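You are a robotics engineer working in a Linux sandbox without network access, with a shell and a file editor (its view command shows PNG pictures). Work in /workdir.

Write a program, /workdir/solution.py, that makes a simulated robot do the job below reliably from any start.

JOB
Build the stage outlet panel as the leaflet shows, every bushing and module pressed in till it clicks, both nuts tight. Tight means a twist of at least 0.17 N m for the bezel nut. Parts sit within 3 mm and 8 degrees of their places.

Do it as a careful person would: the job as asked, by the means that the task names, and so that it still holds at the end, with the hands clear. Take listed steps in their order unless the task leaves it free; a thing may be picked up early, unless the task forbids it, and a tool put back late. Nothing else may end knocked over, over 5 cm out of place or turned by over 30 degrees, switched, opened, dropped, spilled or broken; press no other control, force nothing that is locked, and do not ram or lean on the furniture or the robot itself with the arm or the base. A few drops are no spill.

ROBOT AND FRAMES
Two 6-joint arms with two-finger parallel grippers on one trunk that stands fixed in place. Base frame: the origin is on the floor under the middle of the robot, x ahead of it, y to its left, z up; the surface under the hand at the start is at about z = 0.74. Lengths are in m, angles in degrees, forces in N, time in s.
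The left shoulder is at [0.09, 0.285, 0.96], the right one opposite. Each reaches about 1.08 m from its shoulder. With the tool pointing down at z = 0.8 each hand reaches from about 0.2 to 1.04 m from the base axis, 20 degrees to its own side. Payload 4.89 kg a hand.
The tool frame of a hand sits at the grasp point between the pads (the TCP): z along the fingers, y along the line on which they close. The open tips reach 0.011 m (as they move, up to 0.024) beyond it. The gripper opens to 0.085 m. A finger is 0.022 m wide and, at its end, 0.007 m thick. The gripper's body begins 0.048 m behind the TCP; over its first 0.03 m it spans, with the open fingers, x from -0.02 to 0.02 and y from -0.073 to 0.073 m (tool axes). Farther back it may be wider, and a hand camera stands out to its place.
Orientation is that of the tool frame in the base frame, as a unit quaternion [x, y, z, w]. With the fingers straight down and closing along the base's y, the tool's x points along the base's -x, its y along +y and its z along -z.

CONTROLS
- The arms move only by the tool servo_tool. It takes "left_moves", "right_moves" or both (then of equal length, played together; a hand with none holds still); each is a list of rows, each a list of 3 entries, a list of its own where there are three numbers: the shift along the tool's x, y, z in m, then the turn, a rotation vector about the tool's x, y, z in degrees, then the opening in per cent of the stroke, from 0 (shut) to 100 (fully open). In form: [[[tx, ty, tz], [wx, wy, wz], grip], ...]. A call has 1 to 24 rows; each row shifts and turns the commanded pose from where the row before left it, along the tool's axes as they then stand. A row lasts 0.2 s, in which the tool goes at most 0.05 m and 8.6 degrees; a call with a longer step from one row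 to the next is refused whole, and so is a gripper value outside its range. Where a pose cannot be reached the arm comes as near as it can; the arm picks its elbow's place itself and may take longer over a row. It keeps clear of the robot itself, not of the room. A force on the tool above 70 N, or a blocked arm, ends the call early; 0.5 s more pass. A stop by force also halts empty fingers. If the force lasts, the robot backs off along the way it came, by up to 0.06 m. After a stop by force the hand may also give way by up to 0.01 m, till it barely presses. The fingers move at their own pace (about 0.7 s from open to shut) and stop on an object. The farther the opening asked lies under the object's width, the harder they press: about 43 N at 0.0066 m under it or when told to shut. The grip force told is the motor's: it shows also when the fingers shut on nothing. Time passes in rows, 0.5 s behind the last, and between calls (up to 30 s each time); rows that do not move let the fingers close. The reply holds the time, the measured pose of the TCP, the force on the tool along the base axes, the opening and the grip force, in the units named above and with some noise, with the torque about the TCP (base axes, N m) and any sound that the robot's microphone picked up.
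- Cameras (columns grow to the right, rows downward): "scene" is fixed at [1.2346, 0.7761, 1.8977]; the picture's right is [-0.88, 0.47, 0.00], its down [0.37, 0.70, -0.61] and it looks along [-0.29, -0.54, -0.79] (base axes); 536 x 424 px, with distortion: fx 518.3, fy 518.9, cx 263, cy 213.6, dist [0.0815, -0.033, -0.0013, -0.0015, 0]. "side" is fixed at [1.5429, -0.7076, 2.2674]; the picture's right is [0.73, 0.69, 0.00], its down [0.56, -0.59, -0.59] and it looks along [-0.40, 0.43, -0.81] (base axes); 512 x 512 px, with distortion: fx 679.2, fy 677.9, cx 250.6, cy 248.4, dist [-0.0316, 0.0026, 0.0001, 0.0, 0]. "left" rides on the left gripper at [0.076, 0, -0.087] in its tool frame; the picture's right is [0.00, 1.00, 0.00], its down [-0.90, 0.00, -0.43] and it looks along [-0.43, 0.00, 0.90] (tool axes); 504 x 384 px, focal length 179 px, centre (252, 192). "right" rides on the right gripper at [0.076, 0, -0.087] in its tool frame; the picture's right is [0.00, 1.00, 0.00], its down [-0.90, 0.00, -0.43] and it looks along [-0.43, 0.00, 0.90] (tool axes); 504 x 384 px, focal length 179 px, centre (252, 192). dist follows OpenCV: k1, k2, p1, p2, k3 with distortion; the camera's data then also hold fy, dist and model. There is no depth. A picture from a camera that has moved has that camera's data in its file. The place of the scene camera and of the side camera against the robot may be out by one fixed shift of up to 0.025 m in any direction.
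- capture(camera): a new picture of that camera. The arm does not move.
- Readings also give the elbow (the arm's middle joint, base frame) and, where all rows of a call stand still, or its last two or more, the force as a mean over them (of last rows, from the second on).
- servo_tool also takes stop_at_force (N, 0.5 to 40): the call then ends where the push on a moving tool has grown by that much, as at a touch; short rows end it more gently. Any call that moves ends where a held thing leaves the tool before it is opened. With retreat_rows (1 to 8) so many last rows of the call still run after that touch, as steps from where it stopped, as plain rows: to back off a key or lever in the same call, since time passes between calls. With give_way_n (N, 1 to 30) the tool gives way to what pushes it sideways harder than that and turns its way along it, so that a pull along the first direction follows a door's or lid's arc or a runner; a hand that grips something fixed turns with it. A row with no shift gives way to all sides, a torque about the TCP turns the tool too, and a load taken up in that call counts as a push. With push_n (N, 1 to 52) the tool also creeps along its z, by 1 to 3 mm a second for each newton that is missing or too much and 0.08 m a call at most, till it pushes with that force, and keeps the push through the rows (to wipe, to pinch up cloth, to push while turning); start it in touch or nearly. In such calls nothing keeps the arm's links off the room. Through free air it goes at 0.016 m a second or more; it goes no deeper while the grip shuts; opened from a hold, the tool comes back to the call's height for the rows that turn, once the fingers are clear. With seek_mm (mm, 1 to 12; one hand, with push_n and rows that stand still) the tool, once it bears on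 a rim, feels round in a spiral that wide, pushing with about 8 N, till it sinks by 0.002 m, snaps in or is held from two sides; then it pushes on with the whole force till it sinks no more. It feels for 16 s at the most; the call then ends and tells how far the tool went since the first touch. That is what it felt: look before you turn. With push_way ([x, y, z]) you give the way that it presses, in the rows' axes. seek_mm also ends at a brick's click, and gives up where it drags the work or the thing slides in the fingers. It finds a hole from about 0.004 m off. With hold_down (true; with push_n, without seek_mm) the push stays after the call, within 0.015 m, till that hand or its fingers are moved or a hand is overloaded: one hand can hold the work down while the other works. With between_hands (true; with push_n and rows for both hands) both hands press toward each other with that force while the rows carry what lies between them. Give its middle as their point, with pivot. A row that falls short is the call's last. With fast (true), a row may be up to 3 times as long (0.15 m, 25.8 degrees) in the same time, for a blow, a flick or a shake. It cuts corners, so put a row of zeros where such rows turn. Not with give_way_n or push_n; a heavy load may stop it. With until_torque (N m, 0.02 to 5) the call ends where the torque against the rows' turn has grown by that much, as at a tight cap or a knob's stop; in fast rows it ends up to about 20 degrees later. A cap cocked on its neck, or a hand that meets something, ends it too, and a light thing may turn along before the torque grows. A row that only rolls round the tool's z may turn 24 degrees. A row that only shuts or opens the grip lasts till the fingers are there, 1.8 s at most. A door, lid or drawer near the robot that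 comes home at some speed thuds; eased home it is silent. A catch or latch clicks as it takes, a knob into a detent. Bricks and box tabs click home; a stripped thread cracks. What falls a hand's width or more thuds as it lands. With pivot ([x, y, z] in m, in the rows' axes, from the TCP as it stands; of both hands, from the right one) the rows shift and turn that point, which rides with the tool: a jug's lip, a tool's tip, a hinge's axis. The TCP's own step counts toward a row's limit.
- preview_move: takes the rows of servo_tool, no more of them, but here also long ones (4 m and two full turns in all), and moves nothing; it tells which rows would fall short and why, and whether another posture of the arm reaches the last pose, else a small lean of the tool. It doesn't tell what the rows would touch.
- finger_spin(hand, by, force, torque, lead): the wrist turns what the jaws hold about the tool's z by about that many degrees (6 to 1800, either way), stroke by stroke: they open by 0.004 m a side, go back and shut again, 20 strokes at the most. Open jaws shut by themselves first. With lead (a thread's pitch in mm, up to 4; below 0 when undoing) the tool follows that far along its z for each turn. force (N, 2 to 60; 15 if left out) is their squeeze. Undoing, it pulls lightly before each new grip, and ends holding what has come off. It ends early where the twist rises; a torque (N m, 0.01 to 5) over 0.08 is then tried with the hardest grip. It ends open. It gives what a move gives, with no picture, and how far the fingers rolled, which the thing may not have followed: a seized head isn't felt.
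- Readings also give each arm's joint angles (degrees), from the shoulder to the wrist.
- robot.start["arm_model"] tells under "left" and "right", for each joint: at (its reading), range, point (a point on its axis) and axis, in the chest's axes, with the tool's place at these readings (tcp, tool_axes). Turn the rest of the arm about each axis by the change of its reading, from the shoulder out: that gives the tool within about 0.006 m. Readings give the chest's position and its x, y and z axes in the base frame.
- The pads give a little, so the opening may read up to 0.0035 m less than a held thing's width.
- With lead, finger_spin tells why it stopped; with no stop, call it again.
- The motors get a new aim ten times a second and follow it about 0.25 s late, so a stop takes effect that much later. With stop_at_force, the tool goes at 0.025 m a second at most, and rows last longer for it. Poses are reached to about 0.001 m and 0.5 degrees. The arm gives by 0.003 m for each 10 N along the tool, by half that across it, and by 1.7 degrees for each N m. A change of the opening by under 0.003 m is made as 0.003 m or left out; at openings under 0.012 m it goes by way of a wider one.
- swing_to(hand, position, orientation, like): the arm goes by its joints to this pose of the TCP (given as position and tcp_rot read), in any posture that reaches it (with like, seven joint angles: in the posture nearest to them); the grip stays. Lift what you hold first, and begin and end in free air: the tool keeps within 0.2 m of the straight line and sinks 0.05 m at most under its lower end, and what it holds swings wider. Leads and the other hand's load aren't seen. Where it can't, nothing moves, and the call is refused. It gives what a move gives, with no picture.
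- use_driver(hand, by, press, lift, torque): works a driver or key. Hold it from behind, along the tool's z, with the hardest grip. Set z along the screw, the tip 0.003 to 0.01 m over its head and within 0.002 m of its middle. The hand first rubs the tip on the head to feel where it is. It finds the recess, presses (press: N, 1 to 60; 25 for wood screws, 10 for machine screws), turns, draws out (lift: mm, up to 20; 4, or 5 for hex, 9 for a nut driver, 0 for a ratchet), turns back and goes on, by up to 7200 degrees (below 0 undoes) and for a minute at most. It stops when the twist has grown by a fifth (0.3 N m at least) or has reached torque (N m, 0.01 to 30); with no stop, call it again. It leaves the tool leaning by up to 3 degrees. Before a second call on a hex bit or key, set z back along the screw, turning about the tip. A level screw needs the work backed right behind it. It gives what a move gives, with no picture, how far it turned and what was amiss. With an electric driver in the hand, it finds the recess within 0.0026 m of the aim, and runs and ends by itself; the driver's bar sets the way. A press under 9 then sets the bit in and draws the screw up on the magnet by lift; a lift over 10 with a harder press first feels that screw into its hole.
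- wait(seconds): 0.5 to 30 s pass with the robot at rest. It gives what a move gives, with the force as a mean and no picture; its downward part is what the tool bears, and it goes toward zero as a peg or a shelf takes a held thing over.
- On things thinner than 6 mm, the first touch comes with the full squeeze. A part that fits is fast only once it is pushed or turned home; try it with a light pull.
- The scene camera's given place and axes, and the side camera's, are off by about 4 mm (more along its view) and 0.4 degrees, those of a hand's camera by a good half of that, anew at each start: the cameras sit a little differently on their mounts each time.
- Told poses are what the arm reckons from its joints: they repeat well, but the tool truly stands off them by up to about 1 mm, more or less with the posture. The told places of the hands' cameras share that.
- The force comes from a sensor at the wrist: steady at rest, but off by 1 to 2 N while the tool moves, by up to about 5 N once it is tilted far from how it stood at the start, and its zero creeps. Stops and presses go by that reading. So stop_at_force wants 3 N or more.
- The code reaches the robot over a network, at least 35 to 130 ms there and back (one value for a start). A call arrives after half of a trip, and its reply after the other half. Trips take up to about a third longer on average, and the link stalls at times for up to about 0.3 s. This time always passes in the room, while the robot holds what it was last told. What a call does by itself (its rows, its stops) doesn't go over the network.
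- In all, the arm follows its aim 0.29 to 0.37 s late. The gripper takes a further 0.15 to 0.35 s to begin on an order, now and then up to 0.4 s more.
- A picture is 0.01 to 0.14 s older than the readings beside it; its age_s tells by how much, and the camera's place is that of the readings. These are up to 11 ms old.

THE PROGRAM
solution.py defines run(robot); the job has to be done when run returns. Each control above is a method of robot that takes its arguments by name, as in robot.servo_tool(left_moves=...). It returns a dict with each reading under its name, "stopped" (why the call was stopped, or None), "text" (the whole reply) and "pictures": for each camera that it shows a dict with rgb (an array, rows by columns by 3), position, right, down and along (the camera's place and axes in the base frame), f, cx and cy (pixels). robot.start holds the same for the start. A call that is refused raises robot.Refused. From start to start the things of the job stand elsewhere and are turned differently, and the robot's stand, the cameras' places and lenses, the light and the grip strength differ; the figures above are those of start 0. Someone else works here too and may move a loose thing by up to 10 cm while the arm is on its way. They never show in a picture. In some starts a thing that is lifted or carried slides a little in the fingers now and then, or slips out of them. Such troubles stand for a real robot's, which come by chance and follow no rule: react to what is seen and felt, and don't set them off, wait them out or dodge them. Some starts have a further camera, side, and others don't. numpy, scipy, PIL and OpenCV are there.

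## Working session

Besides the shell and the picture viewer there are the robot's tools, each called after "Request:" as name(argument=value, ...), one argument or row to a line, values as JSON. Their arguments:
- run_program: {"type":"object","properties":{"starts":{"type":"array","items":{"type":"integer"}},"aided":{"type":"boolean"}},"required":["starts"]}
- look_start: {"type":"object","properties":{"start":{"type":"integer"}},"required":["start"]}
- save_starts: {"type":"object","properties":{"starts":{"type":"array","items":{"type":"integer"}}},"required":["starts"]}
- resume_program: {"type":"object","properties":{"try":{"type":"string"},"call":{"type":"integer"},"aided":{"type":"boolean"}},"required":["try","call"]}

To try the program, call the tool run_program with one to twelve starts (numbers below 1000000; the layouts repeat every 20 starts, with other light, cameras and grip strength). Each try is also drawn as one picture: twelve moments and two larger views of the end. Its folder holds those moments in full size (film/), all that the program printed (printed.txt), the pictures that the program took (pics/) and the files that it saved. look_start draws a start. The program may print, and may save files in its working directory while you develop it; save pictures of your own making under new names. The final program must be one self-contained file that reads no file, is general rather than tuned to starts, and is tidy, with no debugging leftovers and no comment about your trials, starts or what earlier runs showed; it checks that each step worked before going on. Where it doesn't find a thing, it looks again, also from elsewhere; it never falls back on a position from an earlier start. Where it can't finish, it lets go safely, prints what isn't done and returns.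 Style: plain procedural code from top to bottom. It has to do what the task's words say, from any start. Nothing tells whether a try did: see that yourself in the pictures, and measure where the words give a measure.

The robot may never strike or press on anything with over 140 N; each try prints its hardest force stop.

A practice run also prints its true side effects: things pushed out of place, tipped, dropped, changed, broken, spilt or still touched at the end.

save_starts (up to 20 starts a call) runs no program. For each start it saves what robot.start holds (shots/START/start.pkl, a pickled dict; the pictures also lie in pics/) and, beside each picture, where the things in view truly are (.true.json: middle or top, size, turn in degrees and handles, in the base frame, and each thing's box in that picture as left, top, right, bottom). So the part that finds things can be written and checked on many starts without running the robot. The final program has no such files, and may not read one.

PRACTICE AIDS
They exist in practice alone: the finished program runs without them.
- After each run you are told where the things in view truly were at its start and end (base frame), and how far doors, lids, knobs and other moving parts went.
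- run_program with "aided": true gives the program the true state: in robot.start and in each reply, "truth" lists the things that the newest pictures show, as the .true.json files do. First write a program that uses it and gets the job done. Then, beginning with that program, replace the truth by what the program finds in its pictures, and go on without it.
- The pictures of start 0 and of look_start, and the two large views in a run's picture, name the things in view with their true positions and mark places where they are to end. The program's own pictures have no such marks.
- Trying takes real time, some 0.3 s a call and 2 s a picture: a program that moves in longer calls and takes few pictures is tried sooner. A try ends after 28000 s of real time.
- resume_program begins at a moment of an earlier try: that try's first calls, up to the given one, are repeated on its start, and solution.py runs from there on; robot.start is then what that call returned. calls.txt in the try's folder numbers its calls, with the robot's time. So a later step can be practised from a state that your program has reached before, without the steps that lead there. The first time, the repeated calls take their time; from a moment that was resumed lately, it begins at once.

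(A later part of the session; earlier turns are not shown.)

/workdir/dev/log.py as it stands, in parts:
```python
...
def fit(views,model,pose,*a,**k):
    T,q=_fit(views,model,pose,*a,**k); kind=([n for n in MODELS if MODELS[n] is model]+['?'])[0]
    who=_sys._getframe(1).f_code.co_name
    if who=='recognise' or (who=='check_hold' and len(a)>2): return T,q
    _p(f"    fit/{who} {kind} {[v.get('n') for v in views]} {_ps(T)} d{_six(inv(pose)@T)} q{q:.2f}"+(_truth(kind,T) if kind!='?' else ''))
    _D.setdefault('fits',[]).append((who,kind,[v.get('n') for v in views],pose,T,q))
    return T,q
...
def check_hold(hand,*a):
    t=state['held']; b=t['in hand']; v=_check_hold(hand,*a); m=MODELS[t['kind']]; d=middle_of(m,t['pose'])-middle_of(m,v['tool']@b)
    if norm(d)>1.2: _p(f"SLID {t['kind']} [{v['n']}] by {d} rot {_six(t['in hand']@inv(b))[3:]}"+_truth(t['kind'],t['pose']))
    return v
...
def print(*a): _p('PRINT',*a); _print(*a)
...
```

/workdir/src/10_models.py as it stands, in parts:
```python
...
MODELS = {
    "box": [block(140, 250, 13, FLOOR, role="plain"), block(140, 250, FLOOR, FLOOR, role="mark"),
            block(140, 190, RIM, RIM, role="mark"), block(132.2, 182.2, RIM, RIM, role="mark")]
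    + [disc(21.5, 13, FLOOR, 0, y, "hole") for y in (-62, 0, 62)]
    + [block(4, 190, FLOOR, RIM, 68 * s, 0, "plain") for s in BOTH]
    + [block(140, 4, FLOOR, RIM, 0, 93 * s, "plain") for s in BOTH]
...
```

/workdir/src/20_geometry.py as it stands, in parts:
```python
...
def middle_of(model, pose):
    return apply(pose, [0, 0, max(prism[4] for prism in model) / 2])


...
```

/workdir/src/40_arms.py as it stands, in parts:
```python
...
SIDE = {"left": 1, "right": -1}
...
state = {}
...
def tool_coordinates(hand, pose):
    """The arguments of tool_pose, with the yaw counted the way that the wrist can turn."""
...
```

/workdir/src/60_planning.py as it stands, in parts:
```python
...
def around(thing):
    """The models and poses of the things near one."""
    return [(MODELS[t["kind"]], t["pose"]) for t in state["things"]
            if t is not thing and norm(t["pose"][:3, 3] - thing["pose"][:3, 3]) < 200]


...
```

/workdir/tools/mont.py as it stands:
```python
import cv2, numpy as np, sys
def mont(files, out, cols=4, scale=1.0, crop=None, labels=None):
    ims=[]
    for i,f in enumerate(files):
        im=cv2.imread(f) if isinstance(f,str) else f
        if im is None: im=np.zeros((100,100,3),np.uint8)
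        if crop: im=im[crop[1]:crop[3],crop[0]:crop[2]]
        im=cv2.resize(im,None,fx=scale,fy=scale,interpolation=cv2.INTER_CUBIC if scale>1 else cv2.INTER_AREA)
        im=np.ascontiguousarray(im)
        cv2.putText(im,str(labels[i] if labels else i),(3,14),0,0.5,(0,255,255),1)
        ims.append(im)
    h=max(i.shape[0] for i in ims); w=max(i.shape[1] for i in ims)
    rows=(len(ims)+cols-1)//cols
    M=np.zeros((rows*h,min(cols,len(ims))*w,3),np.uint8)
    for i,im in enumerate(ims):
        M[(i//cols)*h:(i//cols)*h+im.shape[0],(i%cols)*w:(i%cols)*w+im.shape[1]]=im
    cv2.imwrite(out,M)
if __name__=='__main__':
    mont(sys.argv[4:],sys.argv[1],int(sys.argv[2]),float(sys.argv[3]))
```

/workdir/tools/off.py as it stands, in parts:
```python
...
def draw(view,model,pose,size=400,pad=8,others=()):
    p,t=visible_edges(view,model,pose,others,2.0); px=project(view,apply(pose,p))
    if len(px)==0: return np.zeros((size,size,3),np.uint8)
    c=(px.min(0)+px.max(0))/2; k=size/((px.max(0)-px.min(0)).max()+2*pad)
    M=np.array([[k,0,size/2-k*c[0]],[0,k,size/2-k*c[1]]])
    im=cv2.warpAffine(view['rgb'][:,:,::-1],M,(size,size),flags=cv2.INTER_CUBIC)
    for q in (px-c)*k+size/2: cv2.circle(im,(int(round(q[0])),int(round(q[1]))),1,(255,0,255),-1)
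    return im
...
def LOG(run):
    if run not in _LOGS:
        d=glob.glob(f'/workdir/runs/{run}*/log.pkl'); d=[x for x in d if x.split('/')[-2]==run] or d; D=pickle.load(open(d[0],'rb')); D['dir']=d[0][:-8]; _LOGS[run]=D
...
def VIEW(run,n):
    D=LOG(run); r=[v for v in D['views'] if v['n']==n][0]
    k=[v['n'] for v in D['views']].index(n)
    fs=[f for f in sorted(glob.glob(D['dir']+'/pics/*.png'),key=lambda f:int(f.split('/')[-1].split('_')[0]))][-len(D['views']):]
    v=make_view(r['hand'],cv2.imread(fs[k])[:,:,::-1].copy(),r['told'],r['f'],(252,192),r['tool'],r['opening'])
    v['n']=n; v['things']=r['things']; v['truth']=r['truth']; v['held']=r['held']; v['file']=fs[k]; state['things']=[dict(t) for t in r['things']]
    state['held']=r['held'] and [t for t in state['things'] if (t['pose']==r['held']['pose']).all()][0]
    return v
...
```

```bash
cd /workdir && cat src/70_looking.py src/80_handling.py
```

```text
# ------------------------------------------------------------------ looking

def look_from(hand, x, y, z, yaw=0, lean_x=0, lean_y=0):
    """A picture from near a pose given as for the left hand; the right hand takes its mirror image."""
    side = SIDE[hand]
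    for aside in range(0, 200, 15):
        pose = tool_pose(x, side * (y + aside), z + aside / 3, side * yaw, lean_x, side * lean_y)
        if strain(hand, pose) < 3.5 and room(apply(pose, hand_skin(85))) > 20:
            break
    travel(hand, pose, 85)
    return look(hand)


def look_round(point, away):
    """Up to three pictures of a point from different sides."""
    options = {hand: [] for hand in SIDE}
    for yaw, lean_x, lean_y in product((0, 70, -70, 140, -140), (-20, 0, 20, 40), (-28, 0, 28)):
        pose = tool_pose(*point, yaw, lean_x, lean_y) @ frame((away / 8 - 76, 0, 87 - away))
        for hand in SIDE if room(apply(pose, hand_skin(85))) > 15 else ():
            if strain(hand, pose) < 4:
                options[hand].append((strain(hand, pose) / 8 + abs(yaw) / 800, pose))
    hand, views = max(SIDE, key=lambda name: len(options[name])), []
    for _ in options[hand][:3]:
        def merit(option):
            return min([norm(option[1][:3, 2] - view["tool"][:3, 2]) for view in views] or [-option[1][2, 2]]) - option[0]

        travel(hand, max(options[hand], key=merit)[1], 85)
        views.append(look(hand))
    return views


def survey():
    """Finds the leaflet and the box, calibrates both cameras on the box and lists the parts."""
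    state["things"], views = things("leaflet"), []
    for hand in SIDE:
        move(hand, raised(tool(hand), max(0, 1100 - tool(hand)[2, 3])), tool_pose(740, 330 * SIDE[hand], 1100), still=2)
        views.append(look(hand))
    foot = candidates(views, "leaflet", (560, 0, state["table"]), (130, 250), 1)[0][1]
    state["things"], views = [{"kind": "leaflet", "pose": foot @ twist([100, 0, 5, 0, 60, 0])}], []
    for hand in ("right", "left"):
        round_box = [look_from(hand, 820, 80, 960)]
        box = candidates(round_box, "box", (850, 0, state["table"]), (150, 200), 1)[0][1]
        state["things"] = things("leaflet") + [{"kind": "box", "pose": box}]
        x, y, z = box[0, 3], SIDE[hand] * box[1, 3], box[2, 3] + 140
        for place in ((x - 15, y + 90, z, 90), (x + 5, y + 50, z, 0, 12), (x - 15, y + 20, z, -90, 0, -25),
                      (x - 65, y + 40, z, -150), (x - 15, y + 20, z, -150, 25, -10)):
            round_box.append(look_from(hand, *place))
        state["box"][hand] = things("box")[0]["pose"] = calibrate(hand, round_box, box)
        views += round_box[:3] + [look_from(hand, *place) for place in (
            (960, 300, 920, 0, 12), (830, 330, 930), (690, 330, 930), (760, 120, 930))]
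    if norm(state["box"]["left"][:3, 3] - state["box"]["right"][:3, 3]) > 5:
        raise RuntimeError("the two cameras disagree on the box")
    state["table"] = np.mean([box[2, 3] for box in state["box"].values()])
    for kind, count in COUNTS.items():
        for score, pose in candidates(views, kind, (850, 0, state["table"]), (330, 560), count + 12):
            if score > 0.35 and len(things(kind)) < count and is_vacant(kind, pose):
                pose = raised(pose, 5.5 * (kind == "strip"))
                near = sorted(views, key=lambda view: norm(view["pose"][:3, 3] - pose[:3, 3]))[:4]
                state["things"].append({"kind": kind, "pose": fit(near, MODELS[kind], pose, (3, 3, 0, 0, 0, 3))[0]})
    if things("strip"):
        middle = np.mean([strip["pose"][:2, 3] for strip in things("strip")], axis=0)
        state["things"].append({"kind": "rack", "pose": frame((*middle, state["table"]), yaw_of(things("strip")[0]["pose"]))})
    for kind, count in COUNTS.items():
        for _ in range(count - len(things(kind))):
            state["things"].append({"kind": kind, "pose": raised(state["box"]["left"], -100), "astray": True})
    return True


def search(thing):
    """Looks for a thing that is not where it was: first round there, then all over the table."""
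    kind, model, last = thing["kind"], MODELS[thing["kind"]], thing["pose"]

    def seeds(views, spot, reach):
        found = [option for level in (-18, 0, 16, 34, 50, 66) if views
                 for option in candidates(views, kind, (*spot, state["table"] + level), (reach, reach), 3)]
        return [pose for score, pose in sorted(found, key=lambda option: -option[0]) if score > 0.2]

    spots, tried = sorted(product((730, 980), range(-440, 441, 220)), key=lambda spot: norm(spot - last[:2, 3])), []
    for spot in [last[:2, 3]] + spots:
        wide, limit = [singled_out(view, thing) for view in look_round((*spot, state["table"]), 250)], len(tried) + 2
        for seed in seeds(wide, spot, 170):
            if len(tried) < limit and all(norm(seed[:2, 3] - place) > 30 for place in tried):
                tried.append(seed[:2, 3])
                thing["pose"] = seed
                close = [singled_out(view, thing) for view in look_round(middle_of(model, seed), 115 + max(model[0][1:3]) / 2)]
                score, pose = recognise(close or wide, thing, (seeds(close, seed[:2, 3], 30) + [seed])[0])
                if score > 1.2:
                    if kind not in TUMBLES and pose[:3, 0] @ last[:3, 0] < 0:
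                        pose = pose @ turned(180)
                    if tilt_of(pose) < (10 if kind in TUMBLES else 1) and abs(pose[2, 3] - state["table"]) < 3:
                        pose = frame((*pose[:2, 3], state["table"]), yaw_of(pose))
                        pose = fit(close or wide, model, pose, (3, 3, 0.3, 0, 0, 3), around(thing))[0]
                    # A thing that turns up where it was doubted is just hard to make out.
                    thing.update(pose=pose, astray=False, faint=norm(pose[:3, 3] - last[:3, 3]) < 3)
                    return
                thing["pose"] = last
    thing["astray"] = False


def locate(thing, views):
    """Brings a thing's pose up to date, and breaks off the step if it is not where it was expected."""
    kind, model = thing["kind"], MODELS[thing["kind"]]
    plain = model[0][0] == "round" and not has_tumbled(kind, thing["pose"])
    pose, share = fit(views, model, thing["pose"], (2, 2, 0.3, 2 * (kind == "strip"), 0, 0 if plain else 3), around(thing))
    if share < (0.35 if thing.get("faint") else 0.62) or norm(pose[:3, 3] - thing["pose"][:3, 3]) > 5:
        thing["astray"] = True
        raise RuntimeError("the %s is not where it was" % kind)
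    thing["pose"] = pose


def watch(view):
    """Breaks off the step if a loose thing that should be in plain sight is gone."""
    for thing in loose():
        points = apply(thing["pose"], skin(MODELS[thing["kind"]][:1], 6.0))
        if (norm(points.mean(0) - view["pose"][:3, 3]) < 260 and in_sight(view, points, around(thing)).mean() > 0.9
                and sample(singled_out(view, thing)["told apart"], project(view, points)).mean() > 0.6
                and likeness([singled_out(view, thing)], thing["kind"], thing["pose"]) < 0.1):
            thing["astray"] = not thing.get("faint")
    if any(thing.get("astray") for thing in loose()):
        raise RuntimeError("a part has been moved")


def check_hold(hand, needed=0.45):
    """Measures how the held thing sits in the fingers, and gives the picture."""
    thing, view = state["held"], look(hand)
    if opening_of(hand) < state["grip"][hand] * 0.85 + 1.2:
        lose(hand)
    model, before = MODELS[thing["kind"]], view["tool"] @ thing["in hand"]
    thing["pose"] = before
    pose, share = fit([view], model, before, (0.7, 0.7, 0.15, 0.7, 0.7, 0 if model[0][0] == "round" else 1.5), around(thing))
    shift = norm(middle_of(model, pose) - middle_of(model, before))
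    if share < 0.75 or shift > 1:
        tips, merit = view["tool"] @ frame((0, 0, fingertip(view["opening"]))), share + 0.08 - 0.06 * shift
        for drop, x, pitch in product((1.5, 4, 7, 10), (0, -3, 3), (0,) if thing["kind"] in TUMBLES else (0, -6, 6)):
            guess = raised(tips @ twist([x, 0, 0, 0, pitch, 0]) @ inv(tips) @ before, -drop)
            slid, agreed = fit([view], model, guess, (1, 0.5, 2, 1, 2, 0.1 if model[0][0] == "round" else 1), around(thing), tips)
            worth = agreed - 0.04 * norm((middle_of(model, slid) - middle_of(model, before))[:2])
            if worth > merit:
                pose, share, merit = slid, agreed, worth
    if share < needed:
        raise RuntimeError("the %s sits askew in the fingers" % thing["kind"])
    if share > 0.45:
        thing["pose"], thing["in hand"] = pose, inv(view["tool"]) @ pose
    view["covers"].append((model, thing["pose"]))
    return view


# ------------------------------------------------------------------ handling

def viewpoint(hand, at, thing, opening):
    """A pose like the one given from which the camera looks along the fingers at the thing."""
    model = MODELS[thing["kind"]]
    middle = apply(inv(at) @ thing["pose"], [0, 0, model[0][4]])
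    for shift in (76, 55, 35, 15, 0):
        for back in max(40, max(model[0][1:3]) - 40) + np.arange(0, 100, 15):
            pose = at @ frame(middle - [shift, 0, back])
            if room(apply(pose, hand_skin(opening))) > 10 and strain(hand, pose) + strain(hand, raised(pose, 20)) < np.inf:
                return pose
    return raised(at, 40)


def clear_opening(thing, at, width):
    """An opening that frees a thing and leaves the fingers room."""
    for extra in (16 if has_tumbled(thing["kind"], thing["pose"]) else 10, 7):
        if room(apply(raised(at, 3), hand_skin(width + extra)), thing) > 3:
            return max(13, width + extra)
    return max(13, width + 4.5)


def pick(thing, hand, hold):
    """Takes a thing and lifts it a little. Gives False if it faces another way than planned."""
    kind, (grasp, width) = thing["kind"], hold
    opening = clear_opening(thing, thing["pose"] @ grasp, width)
    travel(hand, viewpoint(hand, thing["pose"] @ grasp, thing, opening), opening)
    views = [look(hand)]
    locate(thing, views)
    watch(views[0])
    if kind in MARKS and not has_tumbled(kind, thing["pose"]):
        before, thing["pose"] = thing["pose"], read_face(views[0], kind, thing["pose"])
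        if abs(yaw_of(inv(before) @ thing["pose"])) > 10:
            return False
    top = apply(thing["pose"], skin(MODELS[kind], 8.0))[:, 2].max()
    height = top - apply(thing["pose"] @ grasp, hand_skin(opening))[:, 2].min() + 6
    travel(hand, raised(thing["pose"] @ grasp, height))
    views.append(look(hand))
    locate(thing, views[1:])
    locate(thing, views)
    watch(views[1])
    at = thing["pose"] @ grasp
    # The fingers come down in the plane of their pads.
    move(hand, frame(height * ([0, 0, 1] - at[2, 1] * at[:3, 1])) @ at, step=10)
    if move(hand, at, step=4, still=1, stop_at_force=8) and tool(hand)[2, 3] > at[2, 3] + 2:
        thing["astray"] = True
        raise RuntimeError("the fingers met something beside the " + kind)
    move(hand, opening=max(0, width - 9), still=2)
    if abs(opening_of(hand) - width + 1) > 3 or opening_of(hand) < 1.2:
        move(hand, opening=opening, still=2)
        thing["astray"] = True
        raise RuntimeError("the fingers missed the " + kind)
    state["held"] = thing
    thing.update({"in hand": inv(tool(hand)) @ thing["pose"], "width": width, "taken from": thing["pose"]})
    # The fingers have centred it.
    thing["in hand"][1, 3] = inv(grasp)[1, 3]
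    move(hand, raised(state["aim"][hand], 10), step=5, still=1)
    settle(hand)
    check_hold(hand, 0.3)
    return True


def carry_to(hand, pose, **options):
    return move(hand, pose @ inv(state["held"]["in hand"]), still=1, **options)


def release(hand):
    """Opens the fingers and draws them off."""
    thing, state["held"] = state["held"], None
    thing["pose"] = tool(hand) @ thing["in hand"]
    move(hand, opening=clear_opening(thing, tool(hand), thing["width"]), still=2)
    move(hand, raised(state["aim"][hand], 25), step=8, still=1)
    settle(hand)


def set_down(hand, pose):
    """Puts the held thing on the table."""
    thing = state["held"]
    travel(hand, raised(pose, 10) @ inv(thing["in hand"]))
    check_hold(hand, 0)
    carry_to(hand, raised(pose, -2), step=2, stop_at_force=5)
    move(hand, tool(hand), step=3)
    release(hand)
    thing["pose"] = pose


def insert(hand, base, place):
    """Puts the held thing into its place on another, feeling round for it, and lets go."""
    thing = state["held"]
    kind, depth, size = thing["kind"], DEPTHS[thing["kind"]], max(MODELS[thing["kind"]][0][1:3])
    if base["kind"] == "box":
        base["pose"] = state["box"][hand]
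    travel(hand, raised(base["pose"] @ place, depth + 10) @ inv(thing["in hand"]))
    pose, share = fit([check_hold(hand)], MODELS[base["kind"]], base["pose"], (1, 1, 0.15, 0, 0, 0.4), around(base))
    if share > 0.55:
        base["pose"] = pose
    goal, state["pressed"] = base["pose"] @ place, thing

    def height():
        return (tool(hand) @ thing["in hand"])[2, 3] - goal[2, 3]

    for count in range(32):
        reach, bearing = 0.42 * np.sqrt(count), 2.4 * count
        aim = goal @ frame((reach * np.cos(bearing), reach * np.sin(bearing), 0), reach * np.sin(1.7 * count) * 50 / size)
        carry_to(hand, raised(aim, depth + 2), step=5)
        settle(hand)
        carry_to(hand, raised(aim, depth - 4), step=1.5)
        entered = height() < depth - 2.2
        if entered:
            carry_to(hand, raised(aim, -1), step=3, stop_at_force=10)
            if height() > 3 or kind not in TUMBLES:
                check_hold(hand, 0)
            if thing.get("clicked") or height() < 3 and tilt_of(tool(hand) @ thing["in hand"]) < 500 / size:
                if kind in CLICKING:
                    press(hand, thing, 42)
                release(hand)
                thing["pose"] = frame((*thing["pose"][:2, 3], goal[2, 3]), yaw_of(thing["pose"]))
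                return locate(thing, [look(hand)])
        carry_to(hand, raised(aim, depth + 2), step=6)
        if entered or count % 4 == 0:
            check_hold(hand)
    raise RuntimeError("the %s does not go in" % kind)


def press(hand, thing, force):
    """Pushes down bit by bit till a thing clicks, then eases off."""
    level, state["pressed"] = tool(hand)[2, 3], thing
    for _ in range(force // 4):
        if thing.get("clicked") or force_on(hand)[2] > force or tool(hand)[2, 3] < level - 5:
            break
        move(hand, raised(state["aim"][hand], -3), step=4, still=1)
    move(hand, tool(hand), step=5, still=1)


def press_home(thing):
    """Presses a thing that sits in its hole with the fingertips."""
    top, opening = apply(thing["pose"], [0, 0, MODELS[thing["kind"]][0][4]]), 14 * (thing["kind"] == "bushing")
    options = []
    for hand, yaw, pitch in product(SIDE, range(0, 360, 30), (0, 10, -10, 20, -20, 30, -30)):
        at = frame(top, yaw) @ tool_pose(0, 0, 0, 0, pitch) @ frame((-11 * np.sign(pitch), 0, -fingertip(opening)))
        if room(apply(at, hand_skin(opening)), thing) > 2:
            options.append((strain(hand, at) + strain(hand, raised(at, 50)) + abs(pitch) / 5, hand, at))
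    if not options:
        raise RuntimeError("there is no room to press the " + thing["kind"])
    _, hand, at = min(options, key=lambda option: option[0])
    travel(hand, raised(at, 10), opening)
    move(hand, raised(at, -2), step=2, still=1, stop_at_force=6)
    press(hand, thing, 58)
    move(hand, raised(state["aim"][hand], 25), step=8, still=1)
    if not thing.get("clicked"):
        print("The %s was pressed hard, but no click was heard." % thing["kind"])


def screw(nut, tight):
    """Runs a nut down its stud: till it is tight, or else till just over the bezel. Tells whether it got there."""
    hand = min(SIDE, key=lambda name: strain(name, tool_pose(*nut["pose"][:3, 3] + [0, 0, 30])))
    seat, done = raised(state["box"][hand] @ nut["place"], -THREAD), False
    for count in range(8):
        gap = np.clip(nut["pose"][2, 3] - seat[2, 3], 0, THREAD)
        at = tool_pose(*seat[:2, 3], seat[2, 3] + gap + HOLDS["nut"][0][2] + fingertip(22))
        if count == 0:
            travel(hand, raised(at, 20), 30)
        move(hand, at, opening=30, step=8, still=1)
        by = 900 if tight else np.clip(360 * (gap - 1) / PITCH, 30, 900)
        reply = note(state["robot"].finger_spin(hand=hand, by=float(by), force=20, torque=TORQUE if tight else 0.08, lead=PITCH))
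        state["aim"][hand], state["grip"][hand] = tool(hand), opening_of(hand) / 0.85
        view = look(hand)
        pose, share = max((fit([view], MODELS["nut"], raised(seat, z), (0.2, 0.2, 1, 0, 0, 0)) for z in (0, 2, 4, 6)),
                          key=lambda option: option[1])
        if share < 0.5 and not tight:
            nut["astray"] = True
            raise RuntimeError("the nut is not on its stud")
        nut["pose"] = pose
        done = pose[2, 3] - seat[2, 3] < 1.7 and (not tight or "rose to the torque" in str(reply["stopped"]))
        if done:
            break
    move(hand, raised(state["aim"][hand], 25), step=8, still=1)
    return done
```

```bash
cd /workdir && cat src/90_job.py dev/log.py tools/mk.py tools/off.py; cat tools/st.sh tools/pv.py; ls dev tools
```

```text
# ------------------------------------------------------------------ the job

def is_at(thing, goal):
    off = inv(goal) @ thing["pose"]
    yaw = min(abs(wrap(yaw_of(off) + turn)) for turn in ALIKE.get(thing["kind"], [0]))
    size = max(MODELS[thing["kind"]][0][1:3])
    return norm(off[:2, 3]) < 3 and -9 < off[2, 3] < 2.5 and tilt_of(off) < 300 / size and yaw < 7.6


def mount(kind, base, place):
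    """Takes one step toward having a thing of a kind in its place on another. Tells whether it is there."""
    goal, parts = base["pose"] @ place, [thing for thing in loose() if thing["kind"] == kind]
    for thing in parts:
        if thing.get("clicked") or is_at(thing, goal):
            thing["place"] = place
            if kind in CLICKING and not thing.get("clicked"):
                press_home(thing)
            thing["placed"] = kind != "nut" or screw(thing, False)
            return thing["placed"]

    def effort(part):
        way = norm(part["pose"][:3, 3] - goal[:3, 3]) / 100
        in_the_way = (abs(apply(inv(things("box")[0]["pose"]), part["pose"][:3, 3])[:2]) < (70, 95)).all()
        return way if in_the_way else way + min(plan_carry(part, part["pose"], goal)["cost"], 20) + 5

    for thing in sorted(parts, key=effort):
        carry, last = plan(thing, goal)
        if carry["cost"] < np.inf:
            break
    else:
        thing, carry, last = *plan_clearing(thing), False
    thing["pose"] = carry["start"]
    if pick(thing, carry["hand"], carry["hold"]):
        if last:
            insert(carry["hand"], base, inv(base["pose"]) @ carry["end"])
        else:
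            set_down(carry["hand"], carry["end"])
    return False


def plan_clearing(thing):
    """A loose neighbour that hems a thing in, and a carry that takes it away."""
    def apart(pose):
        return distance(MODELS[thing["kind"]], thing["pose"], pose[None, :3, 3])[0]

    for other in sorted((t for t in loose() if t is not thing), key=lambda t: apart(t["pose"]))[:3]:
        for spot in free_spots(other) if apart(other["pose"]) < 70 + max(MODELS[other["kind"]][0][1:3]) / 2 else []:
            stop = resting(other, spot, turned(0))
            if apart(stop) > 150 and plan_carry(other, other["pose"], stop)["cost"] < np.inf:
                return other, plan_carry(other, other["pose"], stop)
    thing["astray"] = True
    raise RuntimeError("there is no hold on the " + thing["kind"])


def free_hand():
    """After a mishap: sets down what the hand still holds, or else draws the hand back."""
    hand, thing = state["active"], state["held"]
    if thing:
        hold, pose = (inv(thing["in hand"]), thing["width"]), tool(hand) @ thing["in hand"]
        thing["pose"] = pose
        stops = [resting(thing, spot, turned(yaw) @ (pose if tilt_of(pose) > 15 else turned(yaw_of(pose))))
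                 for spot in free_spots(thing) for yaw in ((0, -45, 45, -90, 90) if thing["kind"] in TUMBLES else (0,))]
        stops = [thing["taken from"]] + ([] if thing["kind"] == "strip" else stops)
        set_down(hand, min((hold_cost(hand, thing, stop, hold) for stop in stops), key=lambda option: option[0])[1])
    elif hand:
        move(hand, raised(state["aim"][hand], 20), step=10, still=2)
        settle(hand)


def persist(step, *arguments):
    """Repeats a step till it has worked, putting mishaps right in between. Tells whether it did."""
    mishap = False
    for _ in range(16):
        try:
            state["costs"] = {}
            if mishap:
                free_hand()
            mishap = False
            for thing in loose():
                if thing.get("astray") and not thing.get("clicked"):
                    search(thing)
            if step(*arguments):
                return True
        except (RuntimeError, state["robot"].Refused) as trouble:
            print("Trying again: %s." % trouble)
            mishap = True
    return False


def withdraw():
    if state["held"]:
        free_hand()
    if state["active"]:
        park(state["active"])
    return True


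def build():
    """Follows the leaflet. Gives the names of the steps that are not done."""
    steps = ([("bushing", "box", (0, y, FLOOR - 8)) for y in (62, -62, 0)]
             + [("strip", "box", (0, y, FLOOR)) for y in (31, -31)]
             + [(name + " plate", "box", (0, y, RIM - 6)) for name, y in (("data", 62), ("audio", 0), ("power", -62))]
             + [("audio module", "audio plate", (x, y, -12)) for x in (36, -36) for y in (-14.5, 14.5)]
             + [(name + " module", name + " plate", (x, 0, -12)) for name in ("data", "power") for x in (36, -36)]
             + [("bezel", "box", (0, 0, RIM + 4))]
             + [("nut", "box", (0, y, RIM + 14 + THREAD)) for y in (-110, 110)])
    found = persist(survey)
    for number, (kind, base, place) in enumerate(steps):
        if not (found and persist(mount, kind, things(base)[0], frame(place))):
            return [step[0] for step in steps[number:]] + ["tightening the nuts"]
    # One nut alone would lever the bezel up, so both are run down first; the first one tightened is checked again.
    first, second = sorted(things("nut"), key=lambda nut: -nut["pose"][1, 3])
    return [] if all(persist(screw, nut, True) for nut in (first, second, first)) else ["tightening the nuts"]


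def run(robot):
    state.update({"robot": robot, "readings": dict(robot.start), "things": [], "table": 740.0, "box": {},
                  "table colour": {}, "held": None, "pressed": None, "active": None,
                  "grip": {hand: 100.0 for hand in SIDE}, "mount": {hand: np.eye(4) for hand in SIDE}})
    state["aim"] = {hand: tool(hand) for hand in SIDE}
    missing = build()
    if not persist(withdraw):
        missing.append("taking the hands clear")
    print("Not done: %s." % ", ".join(missing) if missing else "The panel is built and both nuts are tight.")


# ================= development logging (not part of the final program)
import pickle as _pk, time as _time, traceback as _tb, sys as _sys, base64 as _b64, zlib as _zl
np.set_printoptions(precision=1,suppress=True,linewidth=200)
_D={'n':0,'views':[],'log':[],'snaps':{},'lines':[],'step':0}
_NAMES={'cable bushing':'bushing','barrier strip':'strip','power faceplate':'power plate','audio faceplate':'audio plate','data faceplate':'data plate','panel bezel':'bezel','bezel nut':'nut'}
def _p(*a): _D['lines'].append(' '.join(str(x) for x in a))
def _ps(T): return f"{T[:3,3]} y{yaw_of(T):.1f} t{tilt_of(T):.1f}"
def _six(T): return np.r_[T[:3,3],Rotation.from_matrix(T[:3,:3]).as_rotvec(degrees=True)]
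def _truth(kind,pose):
    h=max(p[4] for p in MODELS[kind])/2; c=apply(pose,[0,0,h])
    ts=[t for t in state['readings'].get('truth') or [] if _NAMES.get(t['name'],t['name'])==kind]
    if not ts: return ''
    t=min(ts,key=lambda t:norm(np.array(t['centre'])*1000-c))
    return f" TRUE-est {np.array(t['centre'])*1000-c} yaw {t['yaw']-(0 if kind=='strip' else 90)} tilt {t['tilt']}"
_note=note
def note(r):
    _D['n']+=1; _D['log'].append({k:v for k,v in r.items() if k!='pictures'}|{'n':_D['n']})
    _note(r)
    if 'fingers rolled' in r['text']: _line('SPIN',state['active'])
    return r
_KNOWN=('t:','left_','right_','chest','left joints allow','right joints allow')
def _line(tag,hand):
    r=state['readings']; extra=[l for l in r['text'].split('\n') if not l.startswith(_KNOWN)]
    q=tool_coordinates(hand,tool(hand)); e=q-tool_coordinates(hand,state['aim'][hand]); held=state['held']
    _p(f"  #{_D['n']} t{r['t']} {tag} {hand[0]} {q} e{e[:3]} F{force_on(hand)} T{r[hand+'_wrist_torque']} op {opening_of(hand):.1f}/{r[hand+'_grip_force']}",*extra,_truth(held['kind'],tool(hand)@held['in hand']) if held else '')
_move=move
def move(hand,*a,**k):
    o=_move(hand,*a,**k); _line(_sys._getframe(1).f_code.co_name,hand); return o
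_look=look
def look(hand):
    v=_look(hand); v['n']=_D['n']
    _D['views'].append({k:v[k] for k in ('hand','told','pose','f','tool','opening','n')}|{'truth':state['readings'].get('truth'),'things':[dict(t) for t in state['things']],'held':state['held'] and dict(state['held'])})
    return v
_fit=fit
def fit(views,model,pose,*a,**k):
    T,q=_fit(views,model,pose,*a,**k); kind=([n for n in MODELS if MODELS[n] is model]+['?'])[0]
    who=_sys._getframe(1).f_code.co_name
    if who=='recognise' or (who=='check_hold' and len(a)>2): return T,q
    _p(f"    fit/{who} {kind} {[v.get('n') for v in views]} {_ps(T)} d{_six(inv(pose)@T)} q{q:.2f}"+(_truth(kind,T) if kind!='?' else ''))
    _D.setdefault('fits',[]).append((who,kind,[v.get('n') for v in views],pose,T,q))
    return T,q
_plan=plan
def plan(thing,*a,**k):
    t0=_time.time(); o=_plan(thing,*a,**k); c=o[0]; h=c.get('hand')
    _p(f"PLAN {thing['kind']} at {_ps(thing['pose'])} cost {c['cost']:.1f} {h} last {o[1]} ({_time.time()-t0:.1f}s)",*([f"w{c['hold'][1]}",tool_coordinates(h,c['start']@c['hold'][0]),tool_coordinates(h,c['end']@c['hold'][0])] if h else []))
    return o
_recognise=recognise
def recognise(views,thing,seed):
    t0=_time.time(); s,T=_recognise(views,thing,seed)
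    _p(f"RECOG {thing['kind']} {[v.get('n') for v in views]} seed {_ps(seed)} -> {_ps(T)} score {s:.2f} ({_time.time()-t0:.1f}s)"+_truth(thing['kind'],T))
    _D.setdefault('recog',[]).append(([v.get('n') for v in views],[i for i,t in enumerate(state['things']) if t is thing][0],seed,T,s))
    return s,T
_check_hold=check_hold
def check_hold(hand,*a):
    t=state['held']; b=t['in hand']; v=_check_hold(hand,*a); m=MODELS[t['kind']]; d=middle_of(m,t['pose'])-middle_of(m,v['tool']@b)
    if norm(d)>1.2: _p(f"SLID {t['kind']} [{v['n']}] by {d} rot {_six(t['in hand']@inv(b))[3:]}"+_truth(t['kind'],t['pose']))
    return v
_print=print
def print(*a): _p('PRINT',*a); _print(*a)
_persist=persist
def persist(step,*a):
    if step is withdraw: return _persist(step,*a)
    if step is not survey: _D['step']+=1
    if _D['step']<_D.get('from',0): return True
    if _D['step']>_LAST: raise KeyboardInterrupt
    _D['snaps'][_D['step']]=(_D['n'],_pk.dumps(_state()))
    _p(f"=== step {_D['step']} {a[0] if step is mount else step.__name__} at call {_D['n']} real {_time.time()-_D['t0']:.0f}s")
    return _persist(step,*a)
def _state(): return {k:v for k,v in state.items() if k not in('robot','readings','costs')}
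_search=search
def search(thing):
    _D['snaps'][f"n{_D['n']}"]=(_D['n'],_pk.dumps(_state()),_D['step']); _p(f"SEARCH {thing['kind']} from {_ps(thing['pose'])} at n{_D['n']}")
    _D['searches']=_D.get('searches',[])+[_D['step']]
    if _D['searches'].count(_D['step'])>_MAXSEARCH: raise KeyboardInterrupt
    return _search(thing)
_MAXSEARCH=4
_run=run
def run(robot):
    _D['t0']=_time.time()
    try:
        if _RESUME:
            _D['from'],_D['n'],s=_pk.loads(_zl.decompress(_b64.b64decode(_RESUME)))
            state.update(_pk.loads(s)); state.update(robot=robot,readings=dict(robot.start),costs={})
            (globals().get('experiment') or build)()
        else: _run(robot)
    except KeyboardInterrupt: _print('cut at step',_D['step'])
    except Exception as e:
        _p(_tb.format_exc()); _print('EXC',repr(e),'step',_D['step'])
    _p(f"END real {_time.time()-_D['t0']:.0f}s")
    open('log.txt','w').write('\n'.join(_D['lines'])+'\n'); _D['state']=_state()
    _pk.dump(_D,open('log.pkl','wb'))
"""mk.py [final] [resume=RUNDIR:STEP] [last=N] [extra=file]"""
import sys,glob,pickle,base64,zlib
o=dict((a.split('=')+[1])[:2] for a in sys.argv[1:])
s=''.join(open(f).read() for f in sorted(glob.glob('/workdir/src/*.py')))
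if 'final' not in o:
    r=''
    if 'resume' in o:
        d,step=o['resume'].split(':'); D=pickle.load(open(glob.glob(f'/workdir/runs/{d}*/log.pkl')[0],'rb'))
        if step[0]=='n': n,st,step=D['snaps'][step]
        else: n,st=(D['n'],pickle.dumps(D['state'])) if step=='end' else D['snaps'][int(step)]
        r=base64.b64encode(zlib.compress(pickle.dumps((D['step'] if step=='end' else int(step),n,st)))).decode(); print('resume at call',n)
    s+=open('/workdir/dev/log.py').read()+f"_RESUME={r!r}\n_LAST={o.get('last',99)}\n"
    if 'extra' in o: s+=open(o['extra']).read()
open('/workdir/solution.py','w').write(s); compile(s,'solution.py','exec')
import os; os.environ['OMP_NUM_THREADS']=os.environ['OPENBLAS_NUM_THREADS']='1'
import sys,glob,json,pickle,itertools,time; sys.path.insert(0,'/workdir/tools')
for f in sorted(glob.glob('/workdir/src/*.py')): exec(compile(open(f).read(),f,'exec'))
from mont import mont
np.set_printoptions(precision=2,suppress=True,linewidth=170,legacy='1.25')
NAMES={'cable bushing':'bushing','barrier strip':'strip','power faceplate':'power plate','audio faceplate':'audio plate','data faceplate':'data plate','panel bezel':'bezel','bezel nut':'nut'}
def true_things(truth):
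    out=[]
    for t in truth or []:
        k=NAMES.get(t['name'],t['name']); c=np.array(t['centre'])*1000
        out.append((k,frame((c[0],c[1],t['foot_top_z'][0]*1000),t['yaw']-(0 if k=='strip' else 90))))
    return out
def survey_views(run,s):
    state.clear(); state.update(mount={h:np.eye(4) for h in SIDE},things=[],table=740.0); state['table colour']={}
    raw=pickle.load(open(f'/workdir/runs/{run:03d}_start{s}/views.pkl','rb'))
    vs=[make_view(r['hand'],r['rgb'],r['told'],r['f'],(252,192),r['tool'],r['opening']) for r in raw]
    tt={}
    for r in raw:
        for k,p in true_things(r['truth']): tt[(k,*p[:2,3])]=(k,p)
    return vs,list(tt.values())
def draw(view,model,pose,size=400,pad=8,others=()):
    p,t=visible_edges(view,model,pose,others,2.0); px=project(view,apply(pose,p))
    if len(px)==0: return np.zeros((size,size,3),np.uint8)
    c=(px.min(0)+px.max(0))/2; k=size/((px.max(0)-px.min(0)).max()+2*pad)
    M=np.array([[k,0,size/2-k*c[0]],[0,k,size/2-k*c[1]]])
    im=cv2.warpAffine(view['rgb'][:,:,::-1],M,(size,size),flags=cv2.INTER_CUBIC)
    for q in (px-c)*k+size/2: cv2.circle(im,(int(round(q[0])),int(round(q[1]))),1,(255,0,255),-1)
    return im
_LOGS={}
def LOG(run):
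    if run not in _LOGS:
        d=glob.glob(f'/workdir/runs/{run}*/log.pkl'); d=[x for x in d if x.split('/')[-2]==run] or d; D=pickle.load(open(d[0],'rb')); D['dir']=d[0][:-8]; _LOGS[run]=D
    D=_LOGS[run]; state.clear(); state.update(pickle.loads(pickle.dumps(D['state'])),costs={}); return D
def VIEW(run,n):
    D=LOG(run); r=[v for v in D['views'] if v['n']==n][0]
    k=[v['n'] for v in D['views']].index(n)
    fs=[f for f in sorted(glob.glob(D['dir']+'/pics/*.png'),key=lambda f:int(f.split('/')[-1].split('_')[0]))][-len(D['views']):]
    v=make_view(r['hand'],cv2.imread(fs[k])[:,:,::-1].copy(),r['told'],r['f'],(252,192),r['tool'],r['opening'])
    v['n']=n; v['things']=r['things']; v['truth']=r['truth']; v['held']=r['held']; v['file']=fs[k]; state['things']=[dict(t) for t in r['things']]
    state['held']=r['held'] and [t for t in state['things'] if (t['pose']==r['held']['pose']).all()][0]
    return v
def crop(view,point,half=40,size=400,gain=1.0):
    c=project(view,np.array([point]))[0]; k=size/(2*half)
    im=cv2.warpAffine(view['rgb'][:,:,::-1],np.array([[k,0,size/2-k*c[0]],[0,k,size/2-k*c[1]]]),(size,size),flags=cv2.INTER_CUBIC)
    return np.clip(im*gain,0,255).astype('u1')
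def shape_fit(make,p0,items,iters=6,cal=False,sp=(5,5,0.01,0,0,5),prior=0.3):
    """items: [views,T]"""
    p=np.array(p0,float); items=[[v,T] for v,T in items]
    for it in range(iters):
        A=[];B=[];Q=[]
        for item in items:
            if cal:
                state['mount'][item[0][0]['hand']]=np.eye(4); MODELS['box']=make(p)
                if it in (0,2,4): item[1]=calibrate(item[0][0]['hand'],item[0],item[1])
            else: item[1],q=fit(item[0],make(p),item[1],sp,reaches=(4,3,2) if it==0 else (2,)); Q.append(q)
        for vs,T in items:
            JJ=[];PP=[];bb=[]
            for v in vs:
                pts,tan=visible_edges(v,make(p),T)
                if len(pts)<8: continue
                found,nor,w=match_edges(v,T,pts,tan,3 if it<3 and not cal else 2)
                res=lambda v,T,P:((project(v,apply(T,P))-found)*nor).sum(1)
                base=res(v,T,pts); m0=make(p)
                def edge_d(pr):
                    side=abs(prism_distance(pr[:3]+(-999,999)+pr[5:],pts))
                    return np.where(side<1e-6,abs(prism_distance(pr,pts)),9+side)+9*(pr[7]=='plain')
                own=np.argmin([edge_d(pr) for pr in m0],0); J=[]
                for i in range(len(p)):
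                    m1=make(p+0.01*np.eye(len(p))[i]); P=pts.copy()
                    for j,(a,b) in enumerate(zip(m0,m1)):
                        s=own==j
                        P[s,0]=(P[s,0]-a[5])*b[1]/a[1]+b[5];P[s,1]=(P[s,1]-a[6])*b[2]/a[2]+b[6]
                        P[s,2]=(P[s,2]-a[3])*((b[4]-b[3])/(a[4]-a[3]) if a[4]>a[3] else 1)+b[3]
                    J.append((res(v,T,P)-base)/0.01)
                Jp=[(res(v,T@twist(0.01*np.eye(6)[i]),pts)-base)/0.01 for i in ((0,1,2,5) if cal else [i for i in range(6) if sp[i]>0.1])]
                if cal: Jp+=[(res({**v,'pose':v['pose']@twist(0.01*np.eye(6)[i])},T,pts)-base)/0.01 for i in range(6)]
                ww=np.sqrt(w/(1+(base/(1.0 if it<3 else 0.6))**2))[:,None]
                JJ.append(np.array(J).T*ww);PP.append(np.array(Jp).T*ww);bb.append(base*ww[:,0])
            J=np.vstack(JJ);Jp=np.vstack(PP);b=np.concatenate(bb); pi=np.linalg.pinv(Jp,1e-4)
            A.append(J-Jp@(pi@J));B.append(b-Jp@(pi@b))
        A=np.vstack(A);B=np.concatenate(B)
        p-=np.linalg.solve(A.T@A+np.eye(len(p))*prior,A.T@B)
    print(p,'q',np.round(Q,2)); return p,items
#!/bin/bash
# st.sh RUN STEP [width]
d=/workdir/runs/$1; [ -d $d ] || d=$(ls -d /workdir/runs/$1* | head -1)
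awk -v s="$2" '/^=== step/{p=($3==s)} /^Traceback/{p=0} p' $d/log.txt | sed -E 's/ +/ /g; s/\[ /[/g; s/ \]/]/g; s/TRUE-est/TE/; s/; the commanded pose[a-z ,'"'"']*//' | cut -c1-${3:-230}
"""pv.py RUN n n n ... : montage of views"""
exec(open('/workdir/tools/off.py').read())
ims=[]
for n in sys.argv[2:]:
    im=VIEW(sys.argv[1],int(n))['rgb'][:,:,::-1].copy(); cv2.putText(im,n,(4,16),0,0.6,(0,0,255),2); ims.append(im)
c=min(3,len(ims)) if len(ims)!=4 else 2
while len(ims)%c: ims.append(ims[0]*0)
cv2.imwrite('/workdir/v/a.png',np.vstack([np.hstack(ims[i:i+c]) for i in range(0,len(ims),c)]))
dev:
e1.py
e2.py
e3.py
e4.py
lib0.py
lib1.py
log.py
s1.py
x1.py
x2.py

tools:
ba.py
dims.py
dv.py
geo.py
mk.py
mont.py
off.py
ortho.py
pv.py
st.sh
stats.py
truth.py
```

```bash
cd /workdir && cat > tools/ch.py <<'EOF'
"""ch.py RUN... : replays check_hold on all held views"""
exec(open('/workdir/tools/off.py').read())
import multiprocessing as mp
def one(run):
    global look, opening_of, lose
    D=LOG(run); out=[]
    for r in D['views']:
        if not r['held']: continue
        v=VIEW(run,r['n']); t=state['held']
        look=lambda h:v; opening_of=lambda h:v['opening']; state['grip']={h:0 for h in SIDE}
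        def lose(h): raise RuntimeError('lost')
        b=t['in hand']; m=MODELS[t['kind']]; t0=time.time()
        before=v['tool']@b
        p0,s0=fit([v],m,before,(0.7,0.7,0.15,0.7,0.7,0 if m[0][0]=='round' else 1.5),around(t))
        try: check_hold(v['hand'],0)
        except RuntimeError as e: out.append(f"{run} {r['n']} {t['kind']} {e}"); continue
        d=middle_of(m,t['pose'])-middle_of(m,before)
        if norm(d)>1.2 or s0<0.7:
            v['covers'].pop()
            s1=fit([v],m,t['pose'],(0.01,)*6,around(t))[1]
            ts=[x for x in v['truth'] or [] if NAMES.get(x['name'],x['name'])==t['kind']]
            c=middle_of(m,t['pose']); tr=min(ts,key=lambda x:norm(np.array(x['centre'])*1000-c)) if ts else None
            out.append(f"{run} {r['n']} {t['kind']} s0 {s0:.2f} sh {norm(middle_of(m,p0)-middle_of(m,before)):.1f} s1 {s1:.2f} d {d} rot {Rotation.from_matrix((t['in hand']@inv(b))[:3,:3]).as_rotvec(degrees=True)} {time.time()-t0:.1f}s "+(f"TE {np.array(tr['centre'])*1000-c} tilt {tr['tilt']}" if tr else ''))
    return out
with mp.Pool(8) as p:
    for o in p.map(one,sys.argv[1:]): print('\n'.join(o))
EOF
nproc; python3 tools/ch.py 012_start{1,2,3,4,5,6,7,8,9,10}
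```

```text
2
012_start1 264 audio module s0 0.87 sh 1.7 s1 0.94 d [ 0.26 -0.12 -2.73] rot [ 0.17 -0.49 -0.  ] 1.3s TE [-0.59  0.01  0.75] tilt 0
012_start1 386 power module s0 0.75 sh 0.7 s1 1.00 d [ 1.7 -0.4 -1.1] rot [-0.17 -1.75  0.06] 1.1s TE [-1.81  0.33  2.11] tilt 0
012_start1 480 nut s0 0.38 sh 0.1 s1 0.36 d [0. 0. 0.] rot [-0.  0. -0.] 0.3s 
012_start1 483 nut s0 0.36 sh 0.1 s1 0.38 d [0. 0. 0.] rot [0. 0. 0.] 0.8s 
012_start2 366 power module s0 0.80 sh 1.2 s1 0.80 d [-0.86  0.91  0.03] rot [ 0.07  0.95 -0.19] 1.2s TE [ 1.25 -1.39  0.64] tilt 0
012_start3 163 data plate s0 0.53 sh 0.9 s1 0.86 d [-0.37 -0.31 -6.72] rot [ 0.3  -0.01 -0.12] 7.9s TE [ 0.29 -0.02  0.95] tilt 0
012_start3 165 data plate s0 0.53 sh 0.5 s1 0.87 d [ 0.7   0.23 -6.89] rot [ 0.17  0.65 -0.17] 6.7s TE [0.1  0.55 1.14] tilt 1
012_start4 226 audio module s0 0.69 sh 0.3 s1 0.69 d [-0.29  0.02  0.  ] rot [ 0.14  0.19 -0.06] 1.8s TE [-1.06 -0.15  1.11] tilt 1
012_start4 395 power module s0 0.70 sh 0.4 s1 0.94 d [ 1.73 -0.46 -1.94] rot [ 0.05 -2.33 -0.03] 0.8s TE [-1.82  0.43  3.31] tilt 0
012_start4 399 power module s0 0.75 sh 0.9 s1 0.99 d [ 0.25 -0.65 -1.99] rot [-0.12  3.35 -0.03] 1.7s TE [-0.58 -0.2   3.68] tilt 0
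012_start5 218 audio module s0 0.69 sh 0.7 s1 0.69 d [ 0.5  -0.44  0.03] rot [-0.22  0.03  0.09] 0.9s TE [-0.75  0.3   0.22] tilt 0
012_start6 199 power plate s0 0.45 sh 1.2 s1 0.85 d [ 0.18  0.17 -3.64] rot [-0.13 -0.03  0.07] 8.9s TE [-0.18 -0.46  1.79] tilt 0
012_start6 201 power plate s0 0.46 sh 0.4 s1 0.89 d [ 1.02  0.37 -3.52] rot [0.1  0.89 0.23] 4.7s TE [ 0.53 -0.08  1.48] tilt 1
012_start6 224 audio module s0 0.65 sh 0.3 s1 0.65 d [-0.25  0.1  -0.01] rot [-0.37  0.    0.1 ] 0.4s TE [ 0.05 -0.65  1.25] tilt 0
```

```bash
cd /workdir && cat > /tmp/a.py <<'EOF'
exec(open('/workdir/tools/off.py').read())
ims=[];ims2=[]
for run,n in (('012_start4',395),('012_start4',399),('012_start1',386)):
    v=VIEW(run,n); t=state['held']; m=MODELS[t['kind']]
    look=lambda h:v; opening_of=lambda h:v['opening']; state['grip']={h:0 for h in SIDE}
    before=v['tool']@t['in hand']
    ims.append(draw(v,m,before,480)); check_hold(v['hand'],0); v['covers'].pop(); ims2.append(draw(v,m,t['pose'],480)); print(tool_coordinates(v['hand'],v['tool']))
cv2.imwrite('v/a.png',np.vstack([np.hstack(ims),np.hstack(ims2)]))
EOF
python3 /tmp/a.py
```

```text
[683.7  182.7  805.1  -17.14   0.02   0.11]
[829.4  -61.2  848.9   -0.23   0.23   0.57]
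[757.9  194.1  807.    -7.12   7.87  -0.83]
```

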